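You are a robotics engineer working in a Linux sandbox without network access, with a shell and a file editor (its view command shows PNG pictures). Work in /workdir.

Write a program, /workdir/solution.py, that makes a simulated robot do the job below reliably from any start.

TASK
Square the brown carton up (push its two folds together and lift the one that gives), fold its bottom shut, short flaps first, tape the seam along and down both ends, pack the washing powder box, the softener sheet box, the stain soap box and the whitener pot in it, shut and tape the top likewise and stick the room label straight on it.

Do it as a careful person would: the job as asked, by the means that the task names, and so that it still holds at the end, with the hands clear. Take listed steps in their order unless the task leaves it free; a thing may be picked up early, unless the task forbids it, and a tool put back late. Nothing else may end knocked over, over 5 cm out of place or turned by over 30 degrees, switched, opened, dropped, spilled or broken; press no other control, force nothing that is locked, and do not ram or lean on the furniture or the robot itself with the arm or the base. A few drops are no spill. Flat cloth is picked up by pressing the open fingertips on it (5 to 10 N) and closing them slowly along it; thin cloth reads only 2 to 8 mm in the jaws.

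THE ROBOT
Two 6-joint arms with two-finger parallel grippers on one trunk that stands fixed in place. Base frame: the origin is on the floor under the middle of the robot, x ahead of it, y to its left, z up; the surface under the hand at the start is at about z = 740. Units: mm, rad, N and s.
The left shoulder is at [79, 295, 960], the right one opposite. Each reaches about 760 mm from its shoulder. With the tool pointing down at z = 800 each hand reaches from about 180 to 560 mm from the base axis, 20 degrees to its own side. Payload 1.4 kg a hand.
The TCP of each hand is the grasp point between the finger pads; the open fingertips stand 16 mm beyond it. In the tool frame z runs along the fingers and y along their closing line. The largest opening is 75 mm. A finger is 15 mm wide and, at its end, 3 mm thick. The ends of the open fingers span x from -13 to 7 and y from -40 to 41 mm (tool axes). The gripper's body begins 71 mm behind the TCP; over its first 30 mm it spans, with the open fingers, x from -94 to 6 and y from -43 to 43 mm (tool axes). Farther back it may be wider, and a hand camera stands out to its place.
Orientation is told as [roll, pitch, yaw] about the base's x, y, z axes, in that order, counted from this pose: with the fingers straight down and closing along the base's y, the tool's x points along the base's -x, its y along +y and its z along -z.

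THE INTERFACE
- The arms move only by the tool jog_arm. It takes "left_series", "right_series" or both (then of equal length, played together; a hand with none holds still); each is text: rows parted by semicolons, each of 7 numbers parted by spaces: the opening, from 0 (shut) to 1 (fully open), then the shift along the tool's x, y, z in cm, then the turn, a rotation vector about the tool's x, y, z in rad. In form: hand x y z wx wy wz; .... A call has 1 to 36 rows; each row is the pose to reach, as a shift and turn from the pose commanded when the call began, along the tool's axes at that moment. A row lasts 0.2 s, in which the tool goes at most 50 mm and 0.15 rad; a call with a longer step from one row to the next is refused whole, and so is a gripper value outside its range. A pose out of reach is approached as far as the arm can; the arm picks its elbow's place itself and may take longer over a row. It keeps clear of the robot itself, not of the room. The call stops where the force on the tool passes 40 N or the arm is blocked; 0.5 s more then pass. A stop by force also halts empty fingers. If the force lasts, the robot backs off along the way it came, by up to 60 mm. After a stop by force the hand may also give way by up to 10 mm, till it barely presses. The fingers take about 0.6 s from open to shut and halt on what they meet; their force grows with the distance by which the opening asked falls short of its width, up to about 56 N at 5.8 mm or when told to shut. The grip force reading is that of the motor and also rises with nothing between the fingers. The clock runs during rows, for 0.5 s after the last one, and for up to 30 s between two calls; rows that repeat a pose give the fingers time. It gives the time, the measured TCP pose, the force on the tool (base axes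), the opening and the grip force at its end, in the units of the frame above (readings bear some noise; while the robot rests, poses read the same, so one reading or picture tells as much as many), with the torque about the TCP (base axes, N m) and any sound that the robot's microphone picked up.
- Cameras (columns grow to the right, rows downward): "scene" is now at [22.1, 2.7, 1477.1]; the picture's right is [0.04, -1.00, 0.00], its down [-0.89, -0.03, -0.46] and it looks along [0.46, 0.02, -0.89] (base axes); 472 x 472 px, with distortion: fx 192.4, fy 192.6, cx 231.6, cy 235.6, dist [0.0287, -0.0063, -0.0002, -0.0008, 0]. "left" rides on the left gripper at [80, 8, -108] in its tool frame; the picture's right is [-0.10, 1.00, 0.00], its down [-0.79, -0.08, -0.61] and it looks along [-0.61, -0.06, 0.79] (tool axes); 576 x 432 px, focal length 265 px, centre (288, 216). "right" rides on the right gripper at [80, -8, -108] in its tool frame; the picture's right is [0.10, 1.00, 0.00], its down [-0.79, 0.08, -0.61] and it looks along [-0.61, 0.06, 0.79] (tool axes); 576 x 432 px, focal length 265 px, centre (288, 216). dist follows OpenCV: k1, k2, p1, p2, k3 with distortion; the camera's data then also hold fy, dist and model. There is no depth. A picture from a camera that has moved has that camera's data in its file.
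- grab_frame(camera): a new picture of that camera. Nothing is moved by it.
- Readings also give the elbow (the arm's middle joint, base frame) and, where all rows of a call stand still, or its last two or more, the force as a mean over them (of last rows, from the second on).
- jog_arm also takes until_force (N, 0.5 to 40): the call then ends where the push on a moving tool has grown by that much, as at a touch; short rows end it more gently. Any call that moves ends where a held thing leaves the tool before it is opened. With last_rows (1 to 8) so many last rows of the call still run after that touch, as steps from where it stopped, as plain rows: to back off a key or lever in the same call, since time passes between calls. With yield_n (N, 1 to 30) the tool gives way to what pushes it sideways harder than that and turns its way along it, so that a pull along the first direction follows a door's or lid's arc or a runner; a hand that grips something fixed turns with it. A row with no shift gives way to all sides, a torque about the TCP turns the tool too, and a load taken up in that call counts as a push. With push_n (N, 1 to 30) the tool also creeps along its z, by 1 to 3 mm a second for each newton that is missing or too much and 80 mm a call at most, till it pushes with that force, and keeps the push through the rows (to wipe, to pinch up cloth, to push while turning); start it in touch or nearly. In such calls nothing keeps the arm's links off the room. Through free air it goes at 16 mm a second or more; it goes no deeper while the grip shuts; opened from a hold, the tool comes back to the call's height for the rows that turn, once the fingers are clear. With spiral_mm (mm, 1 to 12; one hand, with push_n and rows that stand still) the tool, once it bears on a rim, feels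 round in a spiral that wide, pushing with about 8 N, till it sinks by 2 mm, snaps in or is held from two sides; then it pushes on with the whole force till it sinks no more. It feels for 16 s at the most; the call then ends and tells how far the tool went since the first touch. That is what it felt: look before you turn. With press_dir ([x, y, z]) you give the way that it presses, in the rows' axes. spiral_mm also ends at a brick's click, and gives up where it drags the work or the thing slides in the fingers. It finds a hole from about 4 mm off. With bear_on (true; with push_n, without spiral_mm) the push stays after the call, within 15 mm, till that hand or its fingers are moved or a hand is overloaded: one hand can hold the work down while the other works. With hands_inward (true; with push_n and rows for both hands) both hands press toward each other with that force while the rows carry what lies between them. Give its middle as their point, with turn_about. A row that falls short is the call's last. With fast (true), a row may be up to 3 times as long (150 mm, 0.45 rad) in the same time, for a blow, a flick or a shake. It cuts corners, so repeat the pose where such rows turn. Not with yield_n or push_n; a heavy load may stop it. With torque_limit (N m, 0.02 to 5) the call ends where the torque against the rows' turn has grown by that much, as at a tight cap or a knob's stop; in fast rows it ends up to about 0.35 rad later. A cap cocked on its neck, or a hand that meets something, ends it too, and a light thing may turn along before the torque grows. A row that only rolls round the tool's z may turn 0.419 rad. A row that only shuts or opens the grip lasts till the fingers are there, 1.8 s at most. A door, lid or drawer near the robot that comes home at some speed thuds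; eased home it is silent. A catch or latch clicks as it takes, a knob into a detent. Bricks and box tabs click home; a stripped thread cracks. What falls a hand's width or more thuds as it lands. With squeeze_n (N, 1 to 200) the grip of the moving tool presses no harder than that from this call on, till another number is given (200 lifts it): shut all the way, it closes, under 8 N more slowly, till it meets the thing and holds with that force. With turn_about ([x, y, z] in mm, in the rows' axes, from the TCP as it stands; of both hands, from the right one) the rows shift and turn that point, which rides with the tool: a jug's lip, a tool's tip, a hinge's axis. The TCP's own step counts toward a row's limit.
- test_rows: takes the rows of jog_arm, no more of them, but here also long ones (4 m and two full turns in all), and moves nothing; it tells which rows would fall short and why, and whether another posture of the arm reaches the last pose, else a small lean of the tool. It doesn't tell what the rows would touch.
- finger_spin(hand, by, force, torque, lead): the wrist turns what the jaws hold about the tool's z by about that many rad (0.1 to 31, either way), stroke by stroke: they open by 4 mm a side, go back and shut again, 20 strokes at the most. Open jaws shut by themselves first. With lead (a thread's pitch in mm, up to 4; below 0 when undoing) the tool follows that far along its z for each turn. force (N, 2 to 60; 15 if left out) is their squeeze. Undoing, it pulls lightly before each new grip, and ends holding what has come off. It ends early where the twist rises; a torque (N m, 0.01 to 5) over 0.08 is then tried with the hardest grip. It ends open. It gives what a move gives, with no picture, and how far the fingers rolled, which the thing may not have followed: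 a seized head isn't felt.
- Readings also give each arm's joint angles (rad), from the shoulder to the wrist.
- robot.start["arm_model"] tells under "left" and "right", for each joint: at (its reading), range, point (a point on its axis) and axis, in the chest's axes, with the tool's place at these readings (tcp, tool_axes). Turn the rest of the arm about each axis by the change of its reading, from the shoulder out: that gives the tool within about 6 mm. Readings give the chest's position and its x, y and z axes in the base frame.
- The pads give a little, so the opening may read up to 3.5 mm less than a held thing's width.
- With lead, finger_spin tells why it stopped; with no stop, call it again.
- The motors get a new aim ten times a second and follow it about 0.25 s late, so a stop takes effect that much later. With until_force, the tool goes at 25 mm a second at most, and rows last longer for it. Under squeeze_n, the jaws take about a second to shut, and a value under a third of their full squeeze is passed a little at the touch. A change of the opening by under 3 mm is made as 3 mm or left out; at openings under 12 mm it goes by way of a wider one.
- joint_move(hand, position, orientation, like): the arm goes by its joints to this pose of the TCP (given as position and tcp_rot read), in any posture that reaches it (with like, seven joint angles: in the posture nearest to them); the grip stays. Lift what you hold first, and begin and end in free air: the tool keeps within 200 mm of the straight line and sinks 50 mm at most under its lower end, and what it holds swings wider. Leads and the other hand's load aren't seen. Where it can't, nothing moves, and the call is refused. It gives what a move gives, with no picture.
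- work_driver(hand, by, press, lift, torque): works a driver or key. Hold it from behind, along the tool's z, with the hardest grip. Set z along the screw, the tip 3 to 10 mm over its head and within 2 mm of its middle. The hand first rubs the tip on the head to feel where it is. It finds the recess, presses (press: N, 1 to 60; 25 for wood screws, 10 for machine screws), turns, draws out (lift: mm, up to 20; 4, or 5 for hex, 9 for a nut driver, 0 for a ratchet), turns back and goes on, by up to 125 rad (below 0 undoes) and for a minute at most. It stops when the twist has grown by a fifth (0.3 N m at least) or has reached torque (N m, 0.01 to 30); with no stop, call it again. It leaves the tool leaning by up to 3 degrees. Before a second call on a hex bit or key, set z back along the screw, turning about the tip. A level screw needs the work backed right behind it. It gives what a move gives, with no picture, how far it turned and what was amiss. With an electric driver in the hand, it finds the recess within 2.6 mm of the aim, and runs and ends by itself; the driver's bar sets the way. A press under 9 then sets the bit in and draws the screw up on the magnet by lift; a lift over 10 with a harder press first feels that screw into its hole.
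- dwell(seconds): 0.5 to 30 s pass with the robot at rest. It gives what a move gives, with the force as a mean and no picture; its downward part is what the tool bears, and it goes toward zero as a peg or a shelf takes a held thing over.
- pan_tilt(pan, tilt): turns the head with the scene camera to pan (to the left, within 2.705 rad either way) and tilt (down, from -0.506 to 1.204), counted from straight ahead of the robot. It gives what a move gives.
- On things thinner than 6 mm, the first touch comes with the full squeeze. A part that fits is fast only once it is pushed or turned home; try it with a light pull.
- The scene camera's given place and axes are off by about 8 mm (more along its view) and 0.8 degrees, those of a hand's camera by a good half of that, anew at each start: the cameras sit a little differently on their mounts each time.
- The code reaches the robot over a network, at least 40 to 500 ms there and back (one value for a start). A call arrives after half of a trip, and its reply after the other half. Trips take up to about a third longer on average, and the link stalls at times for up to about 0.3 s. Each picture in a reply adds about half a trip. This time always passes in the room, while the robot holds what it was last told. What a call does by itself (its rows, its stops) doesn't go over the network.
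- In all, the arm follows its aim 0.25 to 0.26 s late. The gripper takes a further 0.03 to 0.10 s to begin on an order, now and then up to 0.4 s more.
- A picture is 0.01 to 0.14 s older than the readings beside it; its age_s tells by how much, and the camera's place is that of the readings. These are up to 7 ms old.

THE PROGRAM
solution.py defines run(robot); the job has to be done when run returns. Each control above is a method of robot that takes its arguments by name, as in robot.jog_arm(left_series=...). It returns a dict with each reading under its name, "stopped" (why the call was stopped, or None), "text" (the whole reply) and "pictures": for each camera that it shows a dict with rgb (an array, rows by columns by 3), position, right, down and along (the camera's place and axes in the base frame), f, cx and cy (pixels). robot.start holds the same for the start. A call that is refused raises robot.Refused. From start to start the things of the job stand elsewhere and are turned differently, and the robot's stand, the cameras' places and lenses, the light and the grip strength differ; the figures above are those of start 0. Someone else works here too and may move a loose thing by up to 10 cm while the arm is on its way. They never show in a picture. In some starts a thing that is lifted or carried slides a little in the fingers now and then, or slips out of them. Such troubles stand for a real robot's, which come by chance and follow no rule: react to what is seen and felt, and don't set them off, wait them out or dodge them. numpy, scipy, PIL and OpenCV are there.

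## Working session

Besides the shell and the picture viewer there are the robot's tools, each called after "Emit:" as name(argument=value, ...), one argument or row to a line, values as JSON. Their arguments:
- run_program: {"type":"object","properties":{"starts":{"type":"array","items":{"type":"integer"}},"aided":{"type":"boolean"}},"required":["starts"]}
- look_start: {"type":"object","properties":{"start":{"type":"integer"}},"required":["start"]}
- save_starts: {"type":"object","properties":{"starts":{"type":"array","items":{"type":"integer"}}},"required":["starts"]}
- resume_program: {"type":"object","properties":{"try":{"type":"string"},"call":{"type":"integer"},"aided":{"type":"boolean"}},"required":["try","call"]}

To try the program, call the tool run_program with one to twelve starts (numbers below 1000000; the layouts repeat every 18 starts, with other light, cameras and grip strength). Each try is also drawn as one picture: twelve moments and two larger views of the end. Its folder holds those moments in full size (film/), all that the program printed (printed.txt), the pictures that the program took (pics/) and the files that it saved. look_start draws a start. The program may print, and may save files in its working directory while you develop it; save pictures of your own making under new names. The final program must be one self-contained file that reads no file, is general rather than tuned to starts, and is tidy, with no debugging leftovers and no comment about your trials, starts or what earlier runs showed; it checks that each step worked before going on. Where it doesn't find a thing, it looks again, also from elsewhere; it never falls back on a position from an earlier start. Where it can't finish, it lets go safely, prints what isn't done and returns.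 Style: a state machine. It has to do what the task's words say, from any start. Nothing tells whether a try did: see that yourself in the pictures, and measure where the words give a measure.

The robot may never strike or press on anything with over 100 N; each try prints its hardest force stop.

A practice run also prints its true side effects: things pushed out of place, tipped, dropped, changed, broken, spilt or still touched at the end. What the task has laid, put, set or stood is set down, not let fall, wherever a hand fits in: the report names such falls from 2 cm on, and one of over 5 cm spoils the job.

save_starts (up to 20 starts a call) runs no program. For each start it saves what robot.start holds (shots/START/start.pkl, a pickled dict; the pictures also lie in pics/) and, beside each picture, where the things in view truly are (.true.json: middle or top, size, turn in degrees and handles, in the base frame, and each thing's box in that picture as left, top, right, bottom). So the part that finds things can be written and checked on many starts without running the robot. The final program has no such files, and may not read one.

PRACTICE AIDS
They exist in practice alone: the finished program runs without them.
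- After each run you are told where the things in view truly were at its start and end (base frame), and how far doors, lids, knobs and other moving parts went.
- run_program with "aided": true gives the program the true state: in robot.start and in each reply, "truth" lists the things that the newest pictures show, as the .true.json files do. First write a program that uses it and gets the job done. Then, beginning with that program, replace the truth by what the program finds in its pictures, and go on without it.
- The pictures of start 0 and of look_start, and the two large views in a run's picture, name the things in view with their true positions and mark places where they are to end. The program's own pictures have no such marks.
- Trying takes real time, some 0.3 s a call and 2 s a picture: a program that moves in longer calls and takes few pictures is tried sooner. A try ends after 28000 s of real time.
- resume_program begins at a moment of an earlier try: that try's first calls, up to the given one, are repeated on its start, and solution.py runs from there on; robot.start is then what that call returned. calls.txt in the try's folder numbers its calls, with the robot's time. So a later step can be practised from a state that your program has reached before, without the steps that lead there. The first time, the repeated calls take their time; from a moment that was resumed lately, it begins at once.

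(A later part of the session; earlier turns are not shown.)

```bash
cd /workdir && cat src/d_job.py src/z_run.py dev/exp.py
```

```text
# ---------------------------------------------------------------- the job

FOLD = (LONG + SHORT) / 2 - 1
STANDING = TABLE + FLAP + HEIGHT / 2
SEEN_TIPS = np.array([(4.3, -39.1, 16), (4.3, 39.1, 16)])


class Job:
    """The steps of the job. Each step checks its result and returns the step that comes next."""

    def __init__(self, robot):
        self.rig = Rig(robot)
        self.left, self.right = self.rig.left, self.rig.right
        self.flat = None
        self.carton = None
        self.busy = np.zeros((0, 2))
        self.spot = None
        self.tries = Counter()

    # ------------------------------------------------------------ getting ready

    def blocks(self):
        return [LOW_THINGS] + ([self.carton.bulk()] if self.carton else [])

    def park(self, *names):
        self.rig.travel(self.blocks(), **{name: replace(self.rig.parked(name), gap=self.rig.arms[name].aim.gap)
                                          for name in names or self.rig.arms})

    def get_ready(self):
        self.rig.call('pan_tilt', pan=0, tilt=HEAD_TILT)
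        self.rig.unsure.update(self.rig.arms)
        self.park()
        view = self.rig.snap('scene')
        self.rig.whites['scene'] = view.white = table_grey([view])
        self.flat = self.find_flat(view)
        return self.calibrate

    def find_flat(self, view):
        """Where the flat carton lies: x, y and yaw."""
        def scene(x):
            return [(view, flat_faces(*x), CARD_FACE)]

        def slots(x):
            lines = grid([*range(-112, -55, 6), *range(58, 115, 6)], range(27, 44, 2), [12]) @ rz(x[2]).T
            light = view.sample(view.brightness(), view.project(lines + (x[0], x[1], TABLE))).reshape(-1, 9)
            return np.median(np.ptp(light, axis=1))

        for points in view.patches(BROWN, TABLE + 12, 35000)[:3]:
            (x, y), (a, b), angle = cv2.minAreaRect(points[:, :2].astype(np.float32))
            around = grid((-30, -15, 0, 15), (-15, 0, 15), (-6, 0, 6)) + (x, y, wrap(angle + 90 * (a > b), 180))
            fit = fit_outlines(scene, best_overlap(scene, around), (20, 20, 6), (8, 5, 3, 3))
            if fit.good(0.45, 14):
                turned = np.r_[fit.x[:2], wrap(fit.x[2] + 180)]
                return turned if slots(turned) > 1.5 * slots(fit.x) else fit.x
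        raise Trouble('the flat carton is not to be seen')

    def calibration_aims(self, arm, count=7):
        """Poses that show the flat carton from very different postures."""
        middle = vec(*self.flat[:2], TABLE)
        aims = [self.rig.looking(arm, middle, pointing(-arm.side * azimuth, dip, roll), distance)
                for azimuth, dip, roll, distance in grid((0, 35, 70, 100), (30, 50, 70), (-80, -40, 0, 40, 80),
                                                         (320, 400))]
        aims = [aim for aim in aims if arm.room(aim, self.rig.fixed + self.blocks()) > 30
                and PLATFORM.distance(np.linspace(aim.at(arm.camera()), middle - 70 * EX, 20)).min() > 15]
        angles = np.array([joints_for(arm.side, aim.p, aim.R)[0] for aim in aims]) * (2, 2, 2, 1, 1, 0.6)
        apart = np.linalg.norm(angles[:, None] - angles, axis=2)
        chosen = [int(apart.sum(1).argmin())]
        while len(chosen) < count:
            chosen.append(int(apart[chosen].min(0).argmax()))
        order = min(itertools.permutations(chosen), key=lambda way: apart[way[:-1], way[1:]].sum())
        return [aims[i] for i in order]

    def calibrate(self):
        """Find the errors of the joints and the cameras from pictures of the flat carton."""
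        rig, views, tips = self.rig, {}, {}
        for name, arm in rig.arms.items():
            views[name], lags = [], []
            for aim in self.calibration_aims(arm):
                rig.travel(self.blocks(), **{name: aim})
                views[name].append(rig.snap(name))
                lags.append((joints_for(arm.side, *arm.sent)[0] - arm.q) * arm.way)
            self.park(name)
            arm.friction = np.clip((np.median(lags, axis=0) * 3 + FRICTION) / 4, 0.6 * FRICTION, 1.4 * FRICTION)
            rig.whites[name], tips[name] = table_grey(views[name]), fingertips(views[name])
            for view in views[name]:
                view.white = rig.whites[name]
        above = rig.snap('scene')
        before, self.flat = self.flat, self.find_flat(above)
        if np.abs(self.flat - before).max() > 3:
            raise Trouble('the carton was moved')

        def scene(x):
            faces = flat_faces(*x[:3])
            items = [(above.nudged(x[3:9]), faces, CARD_FACE)]
            for (name, arm), own in zip(rig.arms.items(), x[9:].reshape(2, 12)):
                items += [(rig.hand_view(arm, view, own[:6] / 1000, own[6:]), faces, CARD_FACE)
                          for view in views[name]]
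            return items

        def tip_misses(x):
            misses = [views[name][0].posed(*views[name][0].mounted).nudged(own[6:]).project(SEEN_TIPS) - tips[name]
                      for name, own in zip(rig.arms, x[9:].reshape(2, 12))]
            return np.tile(np.ravel(misses), 8)

        spread = np.r_[20, 20, 5, 4, 4, 6, 8, 8, 8, ([25] * 6 + [2.5, 2.5, 4, 5, 5, 5]) * 2]
        fit = fit_outlines(scene, np.r_[self.flat, np.zeros(30)], spread, (45, 35, 25, 18, 12, 8, 5, 3, 3), tip_misses)
        if not fit.good(0.55):
            raise Trouble('the pictures of the carton do not agree')
        self.flat, rig.scene_error = fit.x[:3], fit.x[3:9]
        for arm, own in zip(rig.arms.values(), fit.x[9:].reshape(2, 12)):
            arm.offset, arm.mount = own[:6] / 1000, own[6:]
            arm.aim = replace(arm.now(), gap=arm.aim.gap)
        self.map_table(above.nudged(rig.scene_error))
        return self.place_flat

    def map_table(self, view):
        """Note where the table is taken up by other things than the carton, and where the board leans."""
        light = cv2.GaussianBlur(np.log(view.brightness() + 0.05), (0, 0), 0.7)
        marked = np.hypot(*np.gradient(light)) > 0.045
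        marked |= np.linalg.norm(cv2.GaussianBlur(view.chroma(), (0, 0), 1.2), axis=2) > 0.13
        ignored = cv2.dilate(view.paint(flat_faces(*self.flat)), np.ones((13, 13), np.uint8))
        marked &= cv2.dilate(view.hidden | ignored, np.ones((3, 3), np.uint8)) == 0
        _, labels, stats, _ = cv2.connectedComponentsWithStats(marked.astype(np.uint8))
        marked &= stats[labels, cv2.CC_STAT_AREA] > 20
        points = view.on_level(np.argwhere(marked)[:, ::-1].astype(float), TABLE)[:, :2]
        self.busy = points[(np.abs(points - (480, 0)) < (320, 550)).all(1)]
        ahead = self.busy[(self.busy[:, 0] > 480) & (np.abs(self.busy[:, 1] + 60) < 120), 0]
        if len(ahead):
            foot = vec(np.percentile(ahead, 2), -60, TABLE)
            self.rig.fixed = [PLATFORM, MAST, Block(foot + ry(40) @ vec(40, 0, 160), ry(40), vec(40, 270, 170))]

    def free_place(self, wish, leeway, halves):
        """The place nearest to the wish at which rectangles of these half sizes lie on bare table."""
        def cost(place):
            off = np.abs(self.busy - place)
            return norm(place - wish) + sum(np.maximum(0, (half - off).min(1)).sum() for half in np.array(halves))
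        return min(grid(*(np.arange(-way, way + 1, 10) for way in leeway)) + wish, key=cost)

    # ------------------------------------------------------------ squaring the carton

    def place_flat(self):
        """Slide the flat carton under two fingertips to where there is room to open it."""
        goal = self.free_place(vec(405, -70), (10, 80), [(140, 205), (45, 245)])
        self.spot = vec(*self.free_place(vec(400, -35), (20, 40), [(135, 100)]), TABLE)
        for _ in range(10):
            x, y, yaw = self.flat
            if np.abs(goal - (x, y)).max() < 12 and abs(yaw) < 3:
                return self.open_carton
            turn, start = float(np.clip(-yaw, -28, 28)), vec(x, y, TABLE)
            ahead = float(np.clip((400 - x) / 2, -35, 55))

            def tips(t, height, press=0):
                aims = {}
                for name, arm in self.rig.arms.items():
                    first = start + rz(-turn / 2) @ vec(ahead, arm.side * 100, 0)
                    last = vec(*goal, TABLE) + rz(turn / 2) @ vec(ahead, arm.side * 100, 0)
                    force = press * (0.5 * (t > 0) * unit(last - first) - UP)
                    R = tool(0, -10, turn * (t - 0.5) - arm.side * 10)
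                    aims[name] = put(first + (last - first) * t + UP * height, R, CLOSED, force)
                return aims

            self.rig.travel(self.blocks(), **tips(0, 100))
            self.rig.move(**tips(0, 25))
            self.rig.move(rows=3, **tips(0, 11, 6))
            self.rig.move(pace=15, rows=2, hold=2, **tips(1, 11, 6))
            self.rig.move(rows=2, hold=0, **tips(1, 14))
            self.rig.move(rows=3, hold=0, **tips(1, 100))
            self.stand_back()
            self.flat = self.find_flat(self.rig.snap('scene'))
        raise Trouble('the flat carton does not slide')

    def stand_back(self, *names):
        """Take hands out of the view from above."""
        goals = {}
        for name in names or self.rig.arms:
            arm = self.rig.arms[name]
            goals[name] = Aim(vec(370, self.spot[1] + arm.side * 290, 960), tool(0, -15, -10 * arm.side))
        self.rig.travel(self.blocks(), **goals)

    def open_carton(self):
        """Push the two folds together, lift the left one and bring it up until the tube stands on a short wall."""
        rig, Y = self.rig, rz(self.flat[2])
        side, gap = Y[:, 1], 40.0
        pad = finger(gap)

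        def at(y, z):
            return vec(*self.flat[:2], TABLE) + y * side + z * UP

        def lifter(out, height, force=(0, 0, 0)):
            return put(at(FOLD + out - height ** 2 / 440, height), Y @ tool(-tilt), gap, force, pad)

        def pusher(out, height, force=(0, 0, 0)):
            return put(at(-FOLD - 3 - out, height), Y @ tool(5), CLOSED, force)

        def span():
            return norm(self.left.now().at(pad) - self.right.now().at(TIP))

        def squeeze(push, height):
            rig.move(rows=2, left=lifter(6 - 0.3 * push, height, push * (UP * (height - 25) / 370 - side)),
                     right=pusher(-9 - 0.3 * push, floor, push * (side - 0.2 * UP)))
            if span() < 2 * FOLD - 22 - 0.6 * push:
                raise Trouble('a finger slipped over its fold')

        def raised(corner, push, shift=0.0, lift=0.0, lean=5.0):
            foot = at(-FOLD - 4 + shift + lift * cos(corner), lift)
            top = at(-FOLD + SHORT + shift + LONG * cos(corner), 2 + LONG * sin(corner))
            grip = top - (2 + 16 * ramp(corner, 45, 95)) * (side * cos(corner) + UP * sin(corner))
            along, k = unit(foot - top), ramp(corner, 18, 90)
            return dict(left=put(grip + 2 * side * ramp(corner, 45, 95),
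                                 Y @ ry(-25 * k) @ tool(-30 - (tilt - 30) * (1 - k)), gap, push * along, pad),
                        right=put(foot, Y @ ry(-10 * k) @ tool(lean), CLOSED,
                                  -push * (along @ side) * side + (2 if lift else -2) * UP))

        self.tries['opening'] += 1
        tilt = 30 if self.tries['opening'] % 2 else 42
        rig.travel(self.blocks(), left=lifter(20, 100), right=pusher(25, 100))
        rig.move(left=lifter(10, 25), right=pusher(16, 25))
        rig.move(rows=3, left=lifter(6, 0, -4 * UP), right=pusher(14, 0, -4 * UP))
        floor = self.right.now().at(TIP)[2] - TABLE
        rig.follow(right=[pusher(14, floor + 9)], repeats=1)
        rig.move(rows=4, right=pusher(-9, floor + 7, side))
        for push, height in ((4, 0), (8, 0), (10, 14), (14, 28), (21, 30)):
            squeeze(push, height)
        while push < 36 and max(norm(arm.force) for arm in rig.arms.values()) < 34:
            push, height = push + 3, height + 1.5
            squeeze(push, height)
        squeeze(push - 4, 50)
        squeeze(16, 64)
        for corner, push in ((20, 12), (25, 7), (35, 5), (45, 4)):
            rig.move(rows=3, **raised(corner, push, 5))
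        if span() > 358:
            for height in (110, 70, 30, 6):
                rig.move(rows=3, left=lifter(6 + height ** 2 / 1100, height, -4 * side))
            raise Trouble('the fold did not give')
        rig.move(rows=3, **raised(56, 3, 5))
        rig.move(rows=3, **raised(64, 1, 5))
        rig.move(rows=3, **raised(66, 1, 0, 26, 12))
        if self.right.now().at(TIP)[2] < TABLE + floor + 13:
            rig.move(rows=2, **raised(66, 0, 0, 38, 12))
        shift = self.spot[1] + 135 - self.flat[1]
        for station in ((72, 1, shift / 2, 26, 25), (80, 1, shift, 26, 35), (89, 1, shift, 24, 45),
                        (97, 1, shift, 22, 50)):
            rig.move(rows=3, pace=20, hold=0, **raised(*station))

        top = at(-FOLD + SHORT + shift + LONG * cos(97) - 34, 3 + LONG * sin(97))
        rig.move(rows=4, left=put(top, Y @ ry(-25) @ tool(-25), gap, -7 * UP, finger(gap, -1)))
        rig.move(rows=3, right=[self.right.aim.shifted(-40 * side + 15 * UP).slack(),
                                self.right.aim.shifted(-100 * side + 130 * UP).slack()])
        self.carton = Carton(at(-FOLD + SHORT / 2 + shift + LONG / 2 * cos(97), 2 + LONG / 2 * sin(97)),
                             Y @ ry(-90), 97)
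        return self.stand_up

    def see_carton(self, views, prior, spread=(25, 25, 10, 0.01), around=((0, 0, 0, 0),), also=None):
        """The carton that fits the pictures best among those that differ from the prior in x, y, yaw and corner."""
        def shape(x):
            return replace(prior, centre=prior.centre + vec(x[0], x[1], 0), R=rz(x[2]) @ prior.R,
                           corner=prior.corner + x[3])

        def scene(x):
            return [(view, shape(x).faces(), BROWN) for view in views]

        fit = fit_outlines(scene, best_overlap(scene, np.array(around, float)), spread, (10, 7, 5, 3, 3))
        return shape(fit.x), fit

    def flap_pinch(self, carton, gap, back=0.0, tilt=0.0):
        """The right hand's slanting hold on the upper far flap."""
        up = vec(sin(tilt), 0, cos(tilt))
        R = carton.R @ frame(EY * sin(55) - up * cos(55), -EY * cos(55) - up * sin(55))
        return put(carton.flap_point(FAR, 0, 47, 20) + carton.R @ up * back, R, gap, point=vec(0, 0, 10))

    def stand_up(self):
        """Take the tube by a short bottom flap and turn it so that its bottom is up."""
        rig = self.rig
        tube, _ = self.see_carton([rig.snap('scene')], self.carton, (8, 12, 4, 5))
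        self.carton = tube
        rig.travel([LOW_THINGS] + tube.panels(), right=self.flap_pinch(tube, 60, 75, 22))
        rig.move(pace=15, right=self.flap_pinch(tube, 60, 0, 22))
        rig.move(rows=5, right=self.flap_pinch(tube, PINCH, 0, 22))
        if self.right.width < 1.6:
            raise Trouble('the right hand missed the flap')
        top = self.left.aim.slack()
        rig.move(rows=3, hold=0, left=[top.shifted(8 * UP), top.shifted(vec(0, 25, 40)), top.shifted(vec(0, 200, 40))])

        hanging = Carton(vec(self.spot[0] - 20, self.spot[1], STANDING + 35), LEVEL, 60)
        way = []
        for t in np.linspace(0, 1, 13)[1:]:
            centre = tube.centre + (hanging.centre - tube.centre) * t + UP * 40 * sin(180 * t) ** 0.6
            R = rz(heading(tube.R[:, 1]) * (1 - t) - 90 * (1 - t)) @ ry(90 * t - 90)
            way.append(self.flap_pinch(Carton(centre, R, tube.corner + (60 - tube.corner) * t), PINCH, 0,
                                       22 - 14 * ramp(t, 0, 0.35)))
        rig.move(right=way)
        self.carton = hanging
        return self.square_up

    def square_up(self):
        """Bend the hanging tube far past square with a finger inside, so that it springs back to square."""
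        rig, tube = self.rig, self.carton
        self.carton, _ = self.see_carton([rig.snap('scene')], tube, (10, 20, 4, 15), grid([0], [0], [0], (-12, 0, 12)))

        def bent(corner):
            return replace(tube, corner=corner)

        def inside(corner, inward, up=45):
            return put(bent(corner).flap_point(LEFT, inward, up, -60), pointing(-50, 52, 30), CLOSED)

        rig.travel(self.blocks(), left=inside(60, 55, 115))
        rig.move(rows=3, hold=0, left=inside(60, 55))
        corners = (60, 75, 90, 105, 120, 135, 145, 153)
        rig.move(pace=20, left=[inside(c, 9) for c in corners],
                 right=[self.flap_pinch(bent(c), PINCH, 0, 8) for c in corners])
        rig.wait(3)
        corners = (140, 120, 100, 88)
        rig.move(pace=25, left=[inside(c, 9 + 40 * ramp(c, 120, 88)) for c in corners],
                 right=[self.flap_pinch(bent(c), PINCH, 0, 8) for c in corners])
        rig.move(left=[inside(88, 49, 115), inside(88, -130, 115)], hold=0)
        self.carton = Carton(self.spot + UP * (STANDING - TABLE), LEVEL)
        rig.move(pace=20, right=[self.flap_pinch(self.carton, PINCH, 0, 8).shifted(25 * UP),
                                 self.flap_pinch(self.carton, PINCH, 0, 0)])
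        self.carton, fit = self.see_carton([rig.snap('scene')], self.carton, (15, 25, 5, 15),
                                           grid([0], (-15, 0, 15), [0], (-15, 0, 15)))
        return self.fold_short_flaps

    # ------------------------------------------------------------ folding flaps

    def over_flap(self, index, inward, up, gap, lean, tilt=0, force=0):
        """One finger at a point over a short flap, the other one towards the outside of the wall."""
        carton, side = self.carton, 1 if index == NEAR else -1
        R = carton.R @ ry(-lean) @ rx(-side * tilt) @ tool(0, 0, -90 * side)
        return put(carton.flap_point(index, inward, up, 30 * side), R, gap,
                   force * carton.flap_push(index, inward, up), finger(gap))

    def crease(self, index):
        """The end of the fold of a short flap: the jaws squeeze it towards its wall, so that it stays level."""
        return [self.over_flap(index, inward, up, gap, 15, 0, force) for inward, up, gap, force in
                ((53, 0, OPEN, 4), (51, -18, OPEN, 5), (46, -35, OPEN, 5), (36, -36, 55, 3), (27, -36, 40, 1),
                 (20, -36, 28, 0))]

    def fold_short_flaps(self):
        """Fold the near flap while the right hand holds the far one, then the far one while the left hand holds."""
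        rig, carton = self.rig, self.carton
        hold = self.right.aim.slack()
        rig.travel([LOW_THINGS] + carton.panels(), left=self.over_flap(NEAR, -35, 62, OPEN, 35))
        way = [self.over_flap(NEAR, inward, up, OPEN, lean, 0, force) for inward, up, lean, force in
               ((-8, 58, 35, 0), (8, 57, 33, 2), (20, 54, 30, 3), (32, 47, 27, 4), (43, 34, 23, 4), (50, 17, 19, 4))]
        way += self.crease(NEAR)
        rig.follow(left=way, right=[put(hold.at(TIP), hold.R, PINCH, -aim.load[:3] * (1, 1, 0)) for aim in way],
                   repeats=1)
        rig.wait(1)
        rig.move(rows=3, right=replace(hold, gap=30))
        rig.move(right=[self.flap_pinch(carton, 30).shifted(-75 * hold.R[:, 2]),
                        self.over_flap(FAR, -30, 92, 14, 15, 48), self.over_flap(FAR, -28, 58, 14, 15, 35)])
        way = [self.over_flap(FAR, *station) for station in
               ((-12, 58, 14, 15, 35, 0), (5, 57, 14, 15, 33, 2), (20, 54, 14, 15, 30, 3), (32, 47, 14, 15, 25, 4),
                (43, 34, 14, 15, 18, 4), (50, 17, 45, 15, 9, 4))]
        way += self.crease(FAR)
        hold = self.left.aim
        rig.follow(right=way, left=[put(hold.at(TIP), hold.R, hold.gap, -aim.load[:3] * (1, 1, 0)) for aim in way],
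                   repeats=1)
        rig.wait(3)
        ends = dict(left=NEAR, right=FAR)
        rig.move(rows=4, **{name: self.over_flap(index, 46, -35, OPEN, 15) for name, index in ends.items()})
        rig.move(pace=25, hold=0, **{name: [self.over_flap(index, 53, 25, OPEN, 15),
                                            self.over_flap(index, 70, 95, OPEN, 18, 42)]
                                     for name, index in ends.items()})
        self.carton = replace(carton, upper=(88, 88, 0, 0))
        self.stand_back()
        self.carton, fit = self.see_carton([rig.snap('scene')], self.carton, (20, 20, 10, 8))
        return self.fold_long_flaps

    def fold_long_flaps(self):
        """Push both long flaps shut with a fingertip each."""
        rig, carton = self.rig, self.carton

        def tips(*stations):
            return {name: [put(carton.flap_point(index, inward, up),
                               pointing(carton.yaw / 2 - 75 * rig.arms[name].side, 18 + 12 * ramp(inward, 0, 50)),
                               CLOSED, force * carton.flap_push(index, inward, up)) for inward, up, force in stations]
                    for name, index in (('left', LEFT), ('right', RIGHT))}

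        rig.travel(self.blocks(), **{name: way[0] for name, way in tips((-35, 62, 0)).items()})
        rig.follow(**tips((-12, 58, 0), (0, 58, 1), (12, 56, 2), (24, 51, 4), (36, 41, 5), (45, 30, 5), (51, 16, 5),
                          (53, 4, 5)), repeats=1)
        rig.wait(3)
        rig.move(hold=0, **tips((40, 42, 0), (-20, 90, 0)))
        self.carton = replace(carton, upper=(90, 90, 52, 52))
        self.stand_back()
        self.carton, fit = self.see_carton([rig.snap('scene')], self.carton, (20, 20, 10, 4))
        return None


def run(robot):
    job = Job(robot)
    step = job.get_ready
    while step:
        step = step()
def theta():
    for n in ('left wall','right wall','back wall'):
        t=T(n)
        if t and 'now' in t: return t['now'] if n!='back wall' else 180-t['now']
def open_carton(self):
    rig=self.rig
    def variant(lgap,ltilt,rtilt=5,turn=0):
        Y=rz(self.flat[2]); side=Y[:,1]; pad=vec(0,-lgap/2-3,16); high=(6+lgap)*sin(ltilt)
        at=lambda y,z: vec(*self.flat[:2],TABLE)+y*side+z*UP
        L=lambda out,h,f=(0,0,0): put(at(FOLD+out-h**2/740,h+high),Y@tool(-ltilt),lgap,f,pad)
        Rr=lambda out,h,f=(0,0,0),d=0: put(at(-FOLD-3-out,h),Y@tool(rtilt+d),CLOSED,f)
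        rig.travel(self.blocks(),left=L(20,80),right=Rr(25,80))
        rig.move(left=L(10,22),right=Rr(16,22))
        rig.move(rows=3,left=L(4,0,-3*UP),right=Rr(12,0,-3*UP))
        fl=self.left.now().at(pad)[2]-TABLE-high; fr=self.right.now().at(TIP)[2]-TABLE
        o=[]
        rig.follow(right=[Rr(12,fr+9)],repeats=1)
        rig.move(rows=4,right=Rr(-12,fr+7,side))
        lout=(self.left.now().at(pad)-at(FOLD,0))@side; rout=(at(-FOLD-3,0)-self.right.now().at(TIP))@side
        for k,(push,h) in enumerate(((4,0),(7,0),(8,14),(9,28),(12,30),(15,30),(18,30),(21,30),(24,30),(27,30),(30,30))):
            try: rig.move(rows=2,left=L(lout-1-.3*push,fl+h,push*(UP*(h-15)/370-side)),right=Rr(rout-1-.3*push,fr+2,push*(side-0.1*UP),max(0,k-3)*turn))
            except Trouble as t: o.append('stop'); break
            sp=norm(self.left.now().at(pad)-self.right.now().at(TIP))
            if not DRY and ((theta() or 0)>5 or sp<345): break
        print('gap',lgap,'tilt',ltilt,rtilt,turn,'w %.1f floor %.1f %.1f'%(self.left.width,fl,fr),'-> %d N h %d theta %.1f span %d'%(push,h,theta() or 0,sp),'left z %.0f'%(self.left.now().at(pad)[2]-TABLE),carton_text())
        rig.move(rows=3,left=L(lout,fl+22,-8*side),right=Rr(rout-2,fr+3,8*side))
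        rig.move(rows=3,left=L(lout,fl+6,-4*side),right=Rr(rout,fr+3,4*side))
        rig.move(rows=3,left=L(lout+25,fl+12),right=Rr(rout+25,fr+12))
        rig.move(rows=2,left=L(lout+25,80),right=Rr(rout+25,80)); self.stand_back(); self.flat=self.find_flat(rig.snap('scene')); self.place_flat()
    variant(CLOSED,45)
    variant(6,30)
    variant(CLOSED,58)
    variant(CLOSED,45,5,3)
    variant(9,30)
Job.open_carton=open_carton
```

```bash
cd /workdir && cat dev/harness.py dev/build.py dev/dry2.py dev/stubs.py tmp/pre.py; tail -c 600 solution.py
```

```text
# ================================================================ practice harness
import glob, os, pickle, sys, time, traceback
np.set_printoptions(precision=1, suppress=True, linewidth=220)
DRY = bool(os.environ.get('DRY'))
STOP_AT = os.environ.get('STOP_AT') or '@STOP@'
LOG = None
def log(*a):
    print(*a, file=LOG, flush=True)
class Dev:
    n = 0; truth = []; pics = 0; job = None; clock = 0; reply = None; step = ''; data = []
def T(name):
    for t in Dev.truth:
        if t['name'] in (name, 'brown carton ' + name): return t
def carton_text():
    o = []; head = ''
    for t in Dev.truth:
        n = t['name']
        if n.startswith('brown carton ') and 'now' in t:
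            k = ''.join(w[0] if w != 'bottom' else 'B' for w in n.split()[2:]); v = t['now']
            if k == 'bw': k, v = 'lw', 180 - v
            if k == 'rw': k = 'lw'
            if abs(v) > 2.5 and not any(x.startswith(k + '=') for x in o): o.append('%s=%d' % (k, v))
    f, b, l, r = T('brown carton'), T('back wall'), T('left wall'), T('right wall')
    if f and b: head = 'mid(%d,%d,%d)' % tuple((vec(*f['centre']) + vec(*b['centre'])) / 2)
    elif l and r: head = 'mid(%d,%d,%d)' % tuple((vec(*l['centre']) + vec(*r['centre'])) / 2)
    else: head = ' '.join('%s(%d,%d,%d)' % (k, *t['centre']) for k, t in zip('FBLR', (f, b, l, r)) if t)
    if f: head += ' y%d t%d' % (f['yaw'], f['tilt'])
    return head + ' ' + ' '.join(sorted(o))
def caller():
    for f in traceback.extract_stack()[::-1]:
        if f.name in vars(Job) and not f.name.startswith('_'): return '%s:%d' % (f.name[:9], f.lineno)
_call = Rig.call
def call(self, control, **a):
    r = _call(self, control, **a); Dev.n += 1
    if 'truth' in r: Dev.truth = r['truth']
    if 'left_position' in r: Dev.reply = {k: v for k, v in r.items() if k not in ('pictures', 'truth')}; Dev.clock = r.get('clock', 0)
    extra = [l[:140] for l in r['text'].split('\n') if not l.startswith(('stops so far', 'clock', 'left_', 'right_', 'left joints', 'right joints', 'chest', 'head'))]
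    if control == 'jog_arm' and not DRY: Dev.pending = True
    Dev.last = control, [h for h in self.arms if h + '_series' in a], extra
    if control != 'jog_arm' and control != 'grab_frame' and not DRY: log(Dev.n, caller(), control, a.get('camera', ''), carton_text() if control == 'dwell' else '')
    elif extra and not DRY: log('  #', Dev.n, extra)
    return r
Rig.call = call
_play = Rig.play
def play(self, steps):
    if DRY: dry_check(self, steps)
    try: _play(self, steps)
    finally:
        if not DRY:
            for h in steps[0]:
                a = self.arms[h]; Dev.data.append((Dev.n, caller(), h, joints_for(a.side, *a.sent)[0], a.q.copy(), a.way.copy(), a.friction.copy(), a.aim.load.copy(), a.weight, a.force.copy(), len(steps)))
        if not DRY and not caller().startswith(('calibrate', 'park', 'stand_bac')):
            o = []
            for h in steps[0]:
                arm = self.arms[h]; n, a = arm.now(), arm.aim
                o.append('%s%s e%s r%.0f w%.0f F%.0f' % (h[0], np.round(n.at(TIP)).astype(int).tolist(), np.round(n.at(TIP) - a.at(TIP)).astype(int).tolist(), np.degrees(norm(to_rotvec(n.R @ a.R.T))), arm.width, norm(arm.force)))
            log(Dev.n, caller(), *[x.replace(', ', ',') for x in o], carton_text())
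Rig.play = play
def dry_check(rig, steps):
    job = Dev.job; o = []
    for h in steps[0]:
        arm = rig.arms[h]; m = [joints_for(arm.side, s[h].p, s[h].R)[1] for s in steps]; r = [min((b.distance(B[:, :3]) - B[:, 3]).min() for b in rig.fixed) for B in (arm.balls(s[h]) for s in steps)]
        if min(m) < .06: i = int(np.argmin(m)); o.append('%s ik %.2f@%d/%d %s' % (h[0], min(m), i, len(m), np.round(joints_for(arm.side, steps[i][h].p, steps[i][h].R)[0], 2).tolist()))
        if min(r) < 10: o.append('%s room %d' % (h[0], min(r)))
        if job.carton and os.environ.get('BOX'):
            r = [min((b.distance(B[:, :3]) - B[:, 3]).min() for b in job.carton.panels()[6:]) for B in (arm.balls(s[h]) for s in steps)]
            if min(r) < 10: o.append('%s box %d' % (h[0], min(r)))
    cur = {h: a.aim for h, a in rig.arms.items()}
    aa = min(ball_gap(*(rig.arms[h].balls({**cur, **s}[h]) for h in cur)) for s in steps[::2] + steps[-1:])
    if aa < 15: o.append('arms %d' % aa)
    if o: print('   ', caller(), '; '.join(o))
_plan = Rig.plan
def plan(self, goals, blocks):
    r = _plan(self, goals, blocks)
    if r[0] < 0: (print if DRY else log)('    plan', caller(), list(goals), 'spare %.0f' % r[0])
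    return r
Rig.plan = plan
_fit = fit_outlines
def fit_outlines(scene, guess, *a, **k):
    if DRY: return Fit(np.array(guess, float), 100, 100)
    f = _fit(scene, guess, *a, **k); Dev.pics += 1; ims = []
    for view, faces, _ in scene(f.x)[:3]:
        im = cv2.resize(view.rgb[..., ::-1].astype(np.uint8), None, fx=2, fy=2, interpolation=cv2.INTER_CUBIC); P = view.project(np.vstack(faces)) * 2 + .5
        for q in faces: cv2.polylines(im, [np.int32((view.project(q) * 2 + .5) * 8)], True, (0, 255, 0), 1, cv2.LINE_AA, 3)
        c = np.clip((P.min(0) + P.max(0)) / 2, 0, im.shape[1::-1]); r = int(np.clip(np.ptp(P, axis=0).max() / 2 + 40, 110, 500))
        ims.append(cv2.resize(cv2.getRectSubPix(im, (2 * r, 2 * r), tuple(map(float, c))), (400, 400), interpolation=cv2.INTER_AREA))
    cv2.imwrite('fit_%03d_%02d_%s.jpg' % (Dev.n, Dev.pics, caller().split(':')[0]), np.hstack(ims))
    log('   fit', caller(), f.x[:33], f.matched, '/', f.expected, carton_text()); return f
_see = Job.see_carton
def see_carton(self, *a, **k):
    c, f = _see(self, *a, **k)
    if not DRY: log('   seen', c.centre, 'yaw %.1f corner %.1f' % (heading(c.R[:, 1]) - 90, c.corner), np.round(c.upper).tolist())
    return c, f
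Job.see_carton = see_carton
def signature(r): return np.r_[r['clock'], r['left_joint angles'], r['right_joint angles']]
def run(robot):
    global LOG
    LOG = open('log.txt', 'w'); job = Dev.job = Job(robot); name = 'get_ready'; Dev.truth = robot.start.get('truth', [])
    if robot.start.get('clock', 0) > 1:
        sig = signature(robot.start); found = []
        for f in glob.glob('/workdir/runs/*/ck_*.sig'):
            s = np.loadtxt(f); found.append((abs(s - sig)[1:].max() + abs(s - sig)[0] / 100, -os.path.getmtime(f), f))
        d, _, f = min(found); print('resume', f[14:], round(d, 3))
        name, Dev.n, state, rig = pickle.load(open(f[:-4] + '.pkl', 'rb')); rig['robot'] = robot
        job.rig.__dict__.update(rig); job.__dict__.update(state); [a.read(robot.start) for a in job.rig.arms.values()]; job.left, job.right = job.rig.left, job.rig.right
    step = getattr(job, name); t0 = time.time(); marks = []
    while step and step.__name__ != STOP_AT:
        log('==', Dev.n, step.__name__, 'clock %.0f' % Dev.clock); marks.append('%s@%d' % (step.__name__, Dev.n))
        try: step = job.advance(step) if hasattr(job, 'advance') else step()
        except Trouble as t: print('TROUBLE', Dev.n, step.__name__, t, carton_text()); log('TROUBLE', t); break
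        if step and Dev.reply and not DRY:
            f = 'ck_%03d_%s' % (Dev.n, step.__name__); np.savetxt(f + '.sig', signature(Dev.reply))
            pickle.dump((step.__name__, Dev.n, {k: v for k, v in vars(job).items() if k not in ('rig', 'left', 'right')}, {k: v for k, v in vars(job.rig).items() if k != 'robot'}), open(f + '.pkl', 'wb'))
    if not DRY: pickle.dump(Dev.data, open('data.pkl', 'wb'))
    print(' '.join(marks), 'end@%d' % Dev.n, 'clock %.0f real %.0f' % (Dev.clock, time.time() - t0), carton_text())
"""build.py [final | STOP_AT] [exp]: writes solution.py"""
import sys,glob
src=''.join(open(f).read() for f in sorted(glob.glob('/workdir/src/[a-y]_*.py')))
args=sys.argv[1:]; exp=open('/workdir/dev/exp.py').read() if 'exp' in args else ''
arg=([a for a in args if a!='exp']+[''])[0]
if arg=='final': out=src+open('/workdir/src/z_run.py').read()
else:
    open('/workdir/dev/prog.py','w').write(src+open('/workdir/dev/harness.py').read().replace('@STOP@',arg)+exp)
    out="import sys\nsys.path.insert(0,'/workdir/dev')\nsys.dont_write_bytecode=True\nimport shutil; shutil.copy('/workdir/dev/prog.py','prog.py')\nfrom prog import run\n"
open('/workdir/solution.py','w').write(out)
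"""dry2.py start [first step]: geometric dry run; the arms do as told and things are where they are expected"""
import os,sys,pickle,json,glob; os.environ['DRY']='1'; sys.dont_write_bytecode=True; sys.path.insert(0,'/workdir/dev')
import prog; from prog import *
n=sys.argv[1] if len(sys.argv)>1 else '0'
class Fake:
    class Refused(Exception): pass
    def __init__(s): s.start=pickle.load(open(f'/workdir/shots/{n}/start.pkl','rb')); s.t=0
    def __getattr__(s,c):
        def f(**k):
            s.t+=k.get('seconds',.65)+.2*max(k.get(h+'_series','').count(';')+1 for h in ('left','right')); Dev.clock=s.t
            return dict(text='clock',stopped=None,pictures=s.start['pictures'])
        return f
_p=Rig.play
def play(s,steps):
    _p(s,steps)
    for a in s.arms.values(): a.q=joints_for(a.side,a.aim.p,a.aim.R)[0]-a.offset+PLAY*a.way; a.width=a.aim.gap or 2.6
Rig.play=play
rb=Fake(); TR={t['name']:t for f in glob.glob(f'/workdir/shots/{n}/pics/*true.json') for t in json.load(open(f))['things']}
def find_flat(s,v):
    if s.spot is not None: return vec(*s.free_place(vec(405,-70),(10,80),[(140,205),(45,245)]),0)
    c=TR.get('brown carton',dict(centre=[470,-60,0],yaw=-90)); a=c['yaw']+90; return np.r_[(vec(*c['centre'])-75*rz(a)[:,1])[:2],a]
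Job.find_flat=find_flat; Job.map_table=lambda s,v:setattr(s.rig,'fixed',[PLATFORM,MAST,Block(vec(550,-60,740)+ry(40)@vec(40,0,160),ry(40),vec(40,270,170))])
prog.fingertips=lambda v:np.zeros((2,2)); prog.best_overlap=lambda s,c:min(c,key=norm)
if os.path.exists('/workdir/dev/stubs.py'): exec(open('/workdir/dev/stubs.py').read())
os.chdir('/tmp'); run(rb)
import os,sys; os.environ['DRY']='1'; sys.dont_write_bytecode=True; sys.path.insert(0,'/workdir/dev')
from prog import *
import pickle
st=pickle.load(open('/workdir/shots/0/start.pkl','rb'))
class R_: start=st
job=Job(R_()); r=job.right; l=job.left; rig=job.rig
BOARD=Block(vec(550,-60,740)+ry(40)@vec(40,0,160),ry(40),vec(40,270,170))
def ik(arm,a): return joints_for(arm.side,a.p,a.R)[1]
def clr(arm,a,blocks):
    B=arm.balls(a); return min((b.distance(B[:,:3])-B[:,3]).min() for b in blocks)
import sys
sys.path.insert(0,'/workdir/dev')
sys.dont_write_bytecode=True
import shutil; shutil.copy('/workdir/dev/prog.py','prog.py')
from prog import run
```

Emit:
run_program(
  starts=[0,4,8],
  aided=true,
)

```text
start 0: the program ran to its end; ended at 305 s after 167 calls; force stops 0; side effects: none; picture: runs/080_start0/film.png
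truly, at the start (base frame, mm): brown carton middle [308.0, -19.0, 742.0], turned -90.0 degrees; washing powder box middle [401.0, 391.0, 760.0], turned 145.0 degrees; brown carton inside top [266.0, -19.0, 818.0], turned -90.0 degrees; softener sheet box middle [352.0, 321.0, 757.0], turned 145.0 degrees; stain soap box middle [335.0, 222.0, 757.0], turned 145.0 degrees; whitener pot middle [264.0, 271.0, 764.0], turned 145.0 degrees; room label middle [550.0, -365.0, 815.0], turned -108.0 degrees; brown carton left bottom flap middle [226.0, 17.0, 748.0], turned to 0.0 degrees (shut 90.0, open 0.0); brown carton left wall middle [308.0, 16.0, 748.0], turned to 2.0 degrees (shut 90.0, open 0.0); brown carton front bottom flap middle [222.0, -18.0, 742.0], turned to 0.0 degrees (shut 90.0, open 0.0); brown carton left top flap middle [391.0, 16.0, 748.0], turned to 0.0 degrees (shut 90.0, open 0.0); brown carton front top flap middle [395.0, -19.0, 742.0], turned to 0.0 degrees (shut 90.0, open 0.0); brown carton back bottom flap middle [221.0, -168.0, 751.0], turned to 0.0 degrees (shut 90.0, open 0.0); brown carton back wall middle [307.0, -169.0, 751.0], turned to 178.0 degrees (shut 90.0, open 0.0); goods tray middle [350.0, 319.0, 746.0], turned 145.0 degrees; brown carton back top flap middle [394.0, -169.0, 751.0], turned to 0.0 degrees (shut 90.0, open 0.0)
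truly, at the end (base frame, mm): brown carton middle [413.0, 3.0, 742.0], turned -91.0 degrees; washing powder box middle [401.0, 391.0, 760.0], turned 145.0 degrees; brown carton inside top [371.0, 4.0, 818.0], turned -91.0 degrees; softener sheet box middle [352.0, 321.0, 757.0], turned 145.0 degrees; stain soap box middle [335.0, 222.0, 757.0], turned 145.0 degrees; whitener pot middle [264.0, 271.0, 764.0], turned 145.0 degrees; room label middle [550.0, -365.0, 815.0], turned -108.0 degrees; red tape gun middle [302.0, -385.0, 769.0], turned -17.0 degrees; goods tray middle [350.0, 319.0, 746.0], turned 145.0 degrees; brown carton right bottom flap middle [327.0, -180.0, 745.0], turned to 0.3 degrees (shut 90.0, open 0.0); brown carton right wall middle [409.0, -182.0, 744.0], turned to 2.0 degrees (shut 90.0, open 0.0); brown carton back bottom flap middle [323.0, -145.0, 751.0], turned to 0.0 degrees (shut 90.0, open 0.0); brown carton back wall middle [410.0, -147.0, 751.0], turned to 178.0 degrees (shut 90.0, open 0.0); brown carton right top flap middle [491.0, -184.0, 745.0], turned to 0.3 degrees (shut 90.0, open 0.0); label feeder middle [575.0, -373.0, 777.0], turned -108.0 degrees; brown carton left bottom flap middle [332.0, 40.0, 748.0], turned to 0.1 degrees (shut 90.0, open 0.0)
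truly, parts that move: brown carton left bottom flap turns from 90 (shut) to 0 (open) degrees: 0 at the start, 0 to 0.1 on the way, 0.1 at the end; brown carton left wall turns from 90 (shut) to 0 (open) degrees: 2 at the start, 2 to 9 on the way, 2 at the end; brown carton front bottom flap turns from 90 (shut) to 0 (open) degrees: 0 at the start, 0 to 0.1 on the way, 0 at the end; brown carton left top flap turns from 90 (shut) to 0 (open) degrees: 0 at the start, 0 to 0.1 on the way, 0.1 at the end; brown carton front top flap turns from 90 (shut) to 0 (open) degrees: 0 at the start, 0 to 0 on the way, 0 at the end; brown carton back bottom flap turns from 90 (shut) to 0 (open) degrees: 0 at the start, 0 to 0 on the way, 0 at the end; brown carton back wall turns from 90 (shut) to 0 (open) degrees: 178 at the start, 171 to 178 on the way, 178 at the end; brown carton back top flap turns from 90 (shut) to 0 (open) degrees: 0 at the start, 0 to 0 on the way, 0 at the end
gap 1.5 tilt 45 5 0 w 0.0 floor -4.5 -2.5 -> 30 N h 30 theta 2.0 span 357 left z 29 mid(410,-76,760) y-91 t6 
gap 6 tilt 30 5 0 w 3.3 floor -4.8 -3.1 -> 24 N h 30 theta 6.8 span 359 left z 29 mid(410,-64,757) y-91 t7 lw=6
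gap 1.5 tilt 58 5 0 w 1.7 floor -4.4 -3.9 -> 15 N h 30 theta 6.9 span 368 left z 27 mid(409,-83,757) y-92 t7 lw=6
gap 1.5 tilt 45 5 3 w 1.0 floor -4.1 -3.5 -> 24 N h 30 theta 9.0 span 361 left z 33 mid(416,-79,761) y-93 t9 lw=9
gap 9 tilt 30 5 0 w 7.3 floor -4.3 -3.4 -> 15 N h 30 theta 7.1 span 365 left z 28 mid(411,-73,757) y-91 t7 lw=7
get_ready@0 calibrate@6 place_flat@41 open_carton@50 end@167 clock 305 real 422 mid(411,-72,746) y-91 t0

start 4: the program ran to its end; ended at 279 s after 161 calls; force stops 0; side effects: none; picture: runs/080_start4/film.png
truly, at the start (base frame, mm): brown carton middle [338.0, -48.0, 742.0], turned -110.0 degrees; washing powder box middle [328.0, 229.0, 760.0], turned 9.0 degrees; brown carton inside top [299.0, -34.0, 818.0], turned -110.0 degrees; softener sheet box middle [315.0, 313.0, 757.0], turned 9.0 degrees; stain soap box middle [259.0, 397.0, 757.0], turned 9.0 degrees; whitener pot middle [344.0, 410.0, 764.0], turned 9.0 degrees; room label middle [580.0, -457.0, 815.0], turned -79.0 degrees; brown carton left wall middle [350.0, -15.0, 748.0], turned to 2.0 degrees (shut 90.0, open 0.0); brown carton back wall middle [287.0, -189.0, 751.0], turned to 178.0 degrees (shut 90.0, open 0.0); brown carton front bottom flap middle [257.0, -19.0, 742.0], turned to 0.0 degrees (shut 90.0, open 0.0); brown carton left bottom flap middle [273.0, 13.0, 748.0], turned to 0.0 degrees (shut 90.0, open 0.0); brown carton front top flap middle [419.0, -78.0, 742.0], turned to 0.0 degrees (shut 90.0, open 0.0); brown carton left top flap middle [428.0, -43.0, 748.0], turned to 0.0 degrees (shut 90.0, open 0.0); brown carton back bottom flap middle [206.0, -160.0, 751.0], turned to 0.0 degrees (shut 90.0, open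 0.0); brown carton back top flap middle [368.0, -219.0, 751.0], turned to 0.0 degrees (shut 90.0, open 0.0); goods tray middle [315.0, 316.0, 746.0], turned 9.0 degrees
truly, at the end (base frame, mm): washing powder box middle [328.0, 229.0, 760.0], turned 9.0 degrees; brown carton inside top [368.0, -4.0, 818.0], turned -91.0 degrees; softener sheet box middle [315.0, 313.0, 757.0], turned 9.0 degrees; stain soap box middle [259.0, 397.0, 757.0], turned 9.0 degrees; whitener pot middle [344.0, 410.0, 764.0], turned 9.0 degrees; room label middle [580.0, -457.0, 815.0], turned -79.0 degrees; red tape gun middle [348.0, -452.0, 769.0], turned -9.0 degrees; goods tray middle [315.0, 316.0, 746.0], turned 9.0 degrees; brown carton right bottom flap middle [326.0, -189.0, 745.0], turned to 0.3 degrees (shut 90.0, open 0.0); brown carton right wall middle [408.0, -190.0, 744.0], turned to 2.0 degrees (shut 90.0, open 0.0); brown carton back wall middle [408.0, -155.0, 751.0], turned to 178.0 degrees (shut 90.0, open 0.0); brown carton back bottom flap middle [322.0, -154.0, 751.0], turned to 0.0 degrees (shut 90.0, open 0.0); brown carton right top flap middle [490.0, -191.0, 744.0], turned to 0.0 degrees (shut 90.0, open 0.0); brown carton back top flap middle [495.0, -156.0, 751.0], turned to 0.4 degrees (shut 90.0, open 0.0); brown carton left wall middle [411.0, 30.0, 748.0], turned to 2.0 degrees (shut 90.0, open 0.0); brown carton left bottom flap middle [328.0, 31.0, 748.0], turned to 0.1 degrees (shut 90.0, open 0.0)
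truly, parts that move: brown carton left wall turns from 90 (shut) to 0 (open) degrees: 2 at the start, 2 to 7.2 on the way, 2 at the end; brown carton back wall turns from 90 (shut) to 0 (open) degrees: 178 at the start, 172.8 to 178 on the way, 178 at the end; brown carton front bottom flap turns from 90 (shut) to 0 (open) degrees: 0 at the start, 0 to 0.1 on the way, 0 at the end; brown carton left bottom flap turns from 90 (shut) to 0 (open) degrees: 0 at the start, 0 to 0.1 on the way, 0.1 at the end; brown carton front top flap turns from 90 (shut) to 0 (open) degrees: 0 at the start, 0 to 0 on the way, 0 at the end; brown carton left top flap turns from 90 (shut) to 0 (open) degrees: 0 at the start, 0 to 0.1 on the way, 0.1 at the end; brown carton back bottom flap turns from 90 (shut) to 0 (open) degrees: 0 at the start, 0 to 0 on the way, 0 at the end; brown carton back top flap turns from 90 (shut) to 0 (open) degrees: 0 at the start, 0 to 0.5 on the way, 0.4 at the end
gap 1.5 tilt 45 5 0 w 1.1 floor -1.8 -2.8 -> 15 N h 30 theta 6.3 span 370 left z 29 B(407,-153,758) L(414,32,770) lw=6
gap 6 tilt 30 5 0 w 3.8 floor -2.4 -3.3 -> 27 N h 30 theta 6.4 span 360 left z 31 B(410,-147,758) L(416,38,770) lw=6
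gap 1.5 tilt 58 5 0 w 0.8 floor -1.9 -2.6 -> 15 N h 30 theta 6.1 span 369 left z 28 B(409,-143,757) L(417,42,769) lw=6
gap 1.5 tilt 45 5 3 w 0.8 floor -2.2 -2.9 -> 15 N h 30 theta 6.5 span 368 left z 29 B(409,-150,759) L(409,34,770) lw=6
gap 9 tilt 30 5 0 w 7.6 floor -2.5 -2.6 -> 21 N h 30 theta 7.2 span 365 left z 32 B(413,-140,759) L(416,44,773) lw=7
get_ready@0 calibrate@5 place_flat@40 open_carton@49 end@161 clock 279 real 370 B(408,-155,751) L(411,30,748)

start 8: the program ran to its end; ended at 279 s after 156 calls; force stops 0; side effects: none; picture: runs/080_start8/film.png
truly, at the start (base frame, mm): brown carton middle [295.0, 4.0, 742.0], turned -113.0 degrees; washing powder box middle [421.0, 340.0, 760.0], turned 116.0 degrees; brown carton inside top [256.0, 20.0, 818.0], turned -113.0 degrees; softener sheet box middle [344.0, 303.0, 757.0], turned 116.0 degrees; stain soap box middle [281.0, 224.0, 757.0], turned 116.0 degrees; whitener pot middle [244.0, 301.0, 764.0], turned 116.0 degrees; room label middle [549.0, -405.0, 815.0], turned -91.0 degrees; goods tray middle [341.0, 301.0, 746.0], turned 116.0 degrees; brown carton back wall middle [236.0, -134.0, 751.0], turned to 178.0 degrees (shut 90.0, open 0.0); brown carton left wall middle [309.0, 36.0, 748.0], turned to 2.0 degrees (shut 90.0, open 0.0); brown carton front bottom flap middle [216.0, 37.0, 742.0], turned to 0.0 degrees (shut 90.0, open 0.0); brown carton left bottom flap middle [233.0, 68.0, 748.0], turned to 0.0 degrees (shut 90.0, open 0.0); brown carton back bottom flap middle [157.0, -100.0, 751.0], turned to 0.0 degrees (shut 90.0, open 0.0); brown carton front top flap middle [375.0, -30.0, 742.0], turned to 0.0 degrees (shut 90.0, open 0.0); brown carton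 left top flap middle [385.0, 4.0, 748.0], turned to 0.0 degrees (shut 90.0, open 0.0); brown carton back top flap middle [316.0, -168.0, 751.0], turned to 0.0 degrees (shut 90.0, open 0.0)
truly, at the end (base frame, mm): brown carton middle [402.0, 1.0, 742.0], turned -90.0 degrees; washing powder box middle [421.0, 340.0, 760.0], turned 116.0 degrees; brown carton inside top [360.0, 2.0, 818.0], turned -90.0 degrees; softener sheet box middle [344.0, 303.0, 757.0], turned 116.0 degrees; stain soap box middle [281.0, 224.0, 757.0], turned 116.0 degrees; whitener pot middle [244.0, 301.0, 764.0], turned 116.0 degrees; room label middle [549.0, -405.0, 815.0], turned -91.0 degrees; red tape gun middle [325.0, -407.0, 769.0], turned 2.0 degrees; goods tray middle [341.0, 301.0, 746.0], turned 116.0 degrees; brown carton right bottom flap middle [319.0, -183.0, 744.0], turned to 0.2 degrees (shut 90.0, open 0.0); brown carton right wall middle [401.0, -184.0, 744.0], turned to 2.0 degrees (shut 90.0, open 0.0); brown carton back bottom flap middle [315.0, -148.0, 751.0], turned to 0.0 degrees (shut 90.0, open 0.0); brown carton back wall middle [401.0, -149.0, 751.0], turned to 178.0 degrees (shut 90.0, open 0.0); brown carton right top flap middle [483.0, -184.0, 744.0], turned to -0.0 degrees (shut 90.0, open 0.0); brown carton left wall middle [402.0, 36.0, 748.0], turned to 2.0 degrees (shut 90.0, open 0.0); brown carton left bottom flap middle [320.0, 37.0, 748.0], turned to 0.0 degrees (shut 90.0, open 0.0)
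truly, parts that move: brown carton back wall turns from 90 (shut) to 0 (open) degrees: 178 at the start, 173.8 to 178 on the way, 178 at the end; brown carton left wall turns from 90 (shut) to 0 (open) degrees: 2 at the start, 2 to 6.2 on the way, 2 at the end; brown carton front bottom flap turns from 90 (shut) to 0 (open) degrees: 0 at the start, 0 to 0.1 on the way, 0 at the end; brown carton left bottom flap turns from 90 (shut) to 0 (open) degrees: 0 at the start, 0 to 0 on the way, 0 at the end; brown carton back bottom flap turns from 90 (shut) to 0 (open) degrees: 0 at the start, 0 to 0 on the way, 0 at the end; brown carton front top flap turns from 90 (shut) to 0 (open) degrees: 0 at the start, 0 to 0 on the way, 0 at the end; brown carton left top flap turns from 90 (shut) to 0 (open) degrees: 0 at the start, 0 to 0 on the way, 0 at the end; brown carton back top flap turns from 90 (shut) to 0 (open) degrees: 0 at the start, 0 to 0.5 on the way, 0.4 at the end
gap 1.5 tilt 45 5 0 w 1.0 floor 1.9 -1.6 -> 7 N h 0 theta 2.0 span 316 left z 22 mid(407,-46,746) y-93 t0 
gap 6 tilt 30 5 0 w 6.0 floor -1.0 -2.1 -> 8 N h 14 theta 2.0 span 312 left z 25 mid(401,-41,746) y-89 t0 
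gap 1.5 tilt 58 5 0 w 1.6 floor 3.9 -1.9 -> 7 N h 0 theta 2.0 span 323 left z 22 mid(402,-47,746) y-90 t0 
gap 1.5 tilt 45 5 3 w 1.6 floor 0.5 -1.9 -> 8 N h 14 theta 2.0 span 309 left z 29 mid(402,-36,746) y-90 t0 
gap 9 tilt 30 5 0 w 10.3 floor -1.8 -1.9 -> 15 N h 30 theta 6.2 span 361 left z 34 mid(403,-74,756) y-90 t6 lw=6
get_ready@0 calibrate@6 place_flat@39 open_carton@48 end@156 clock 278 real 357 mid(401,-74,746) y-90 t0
```

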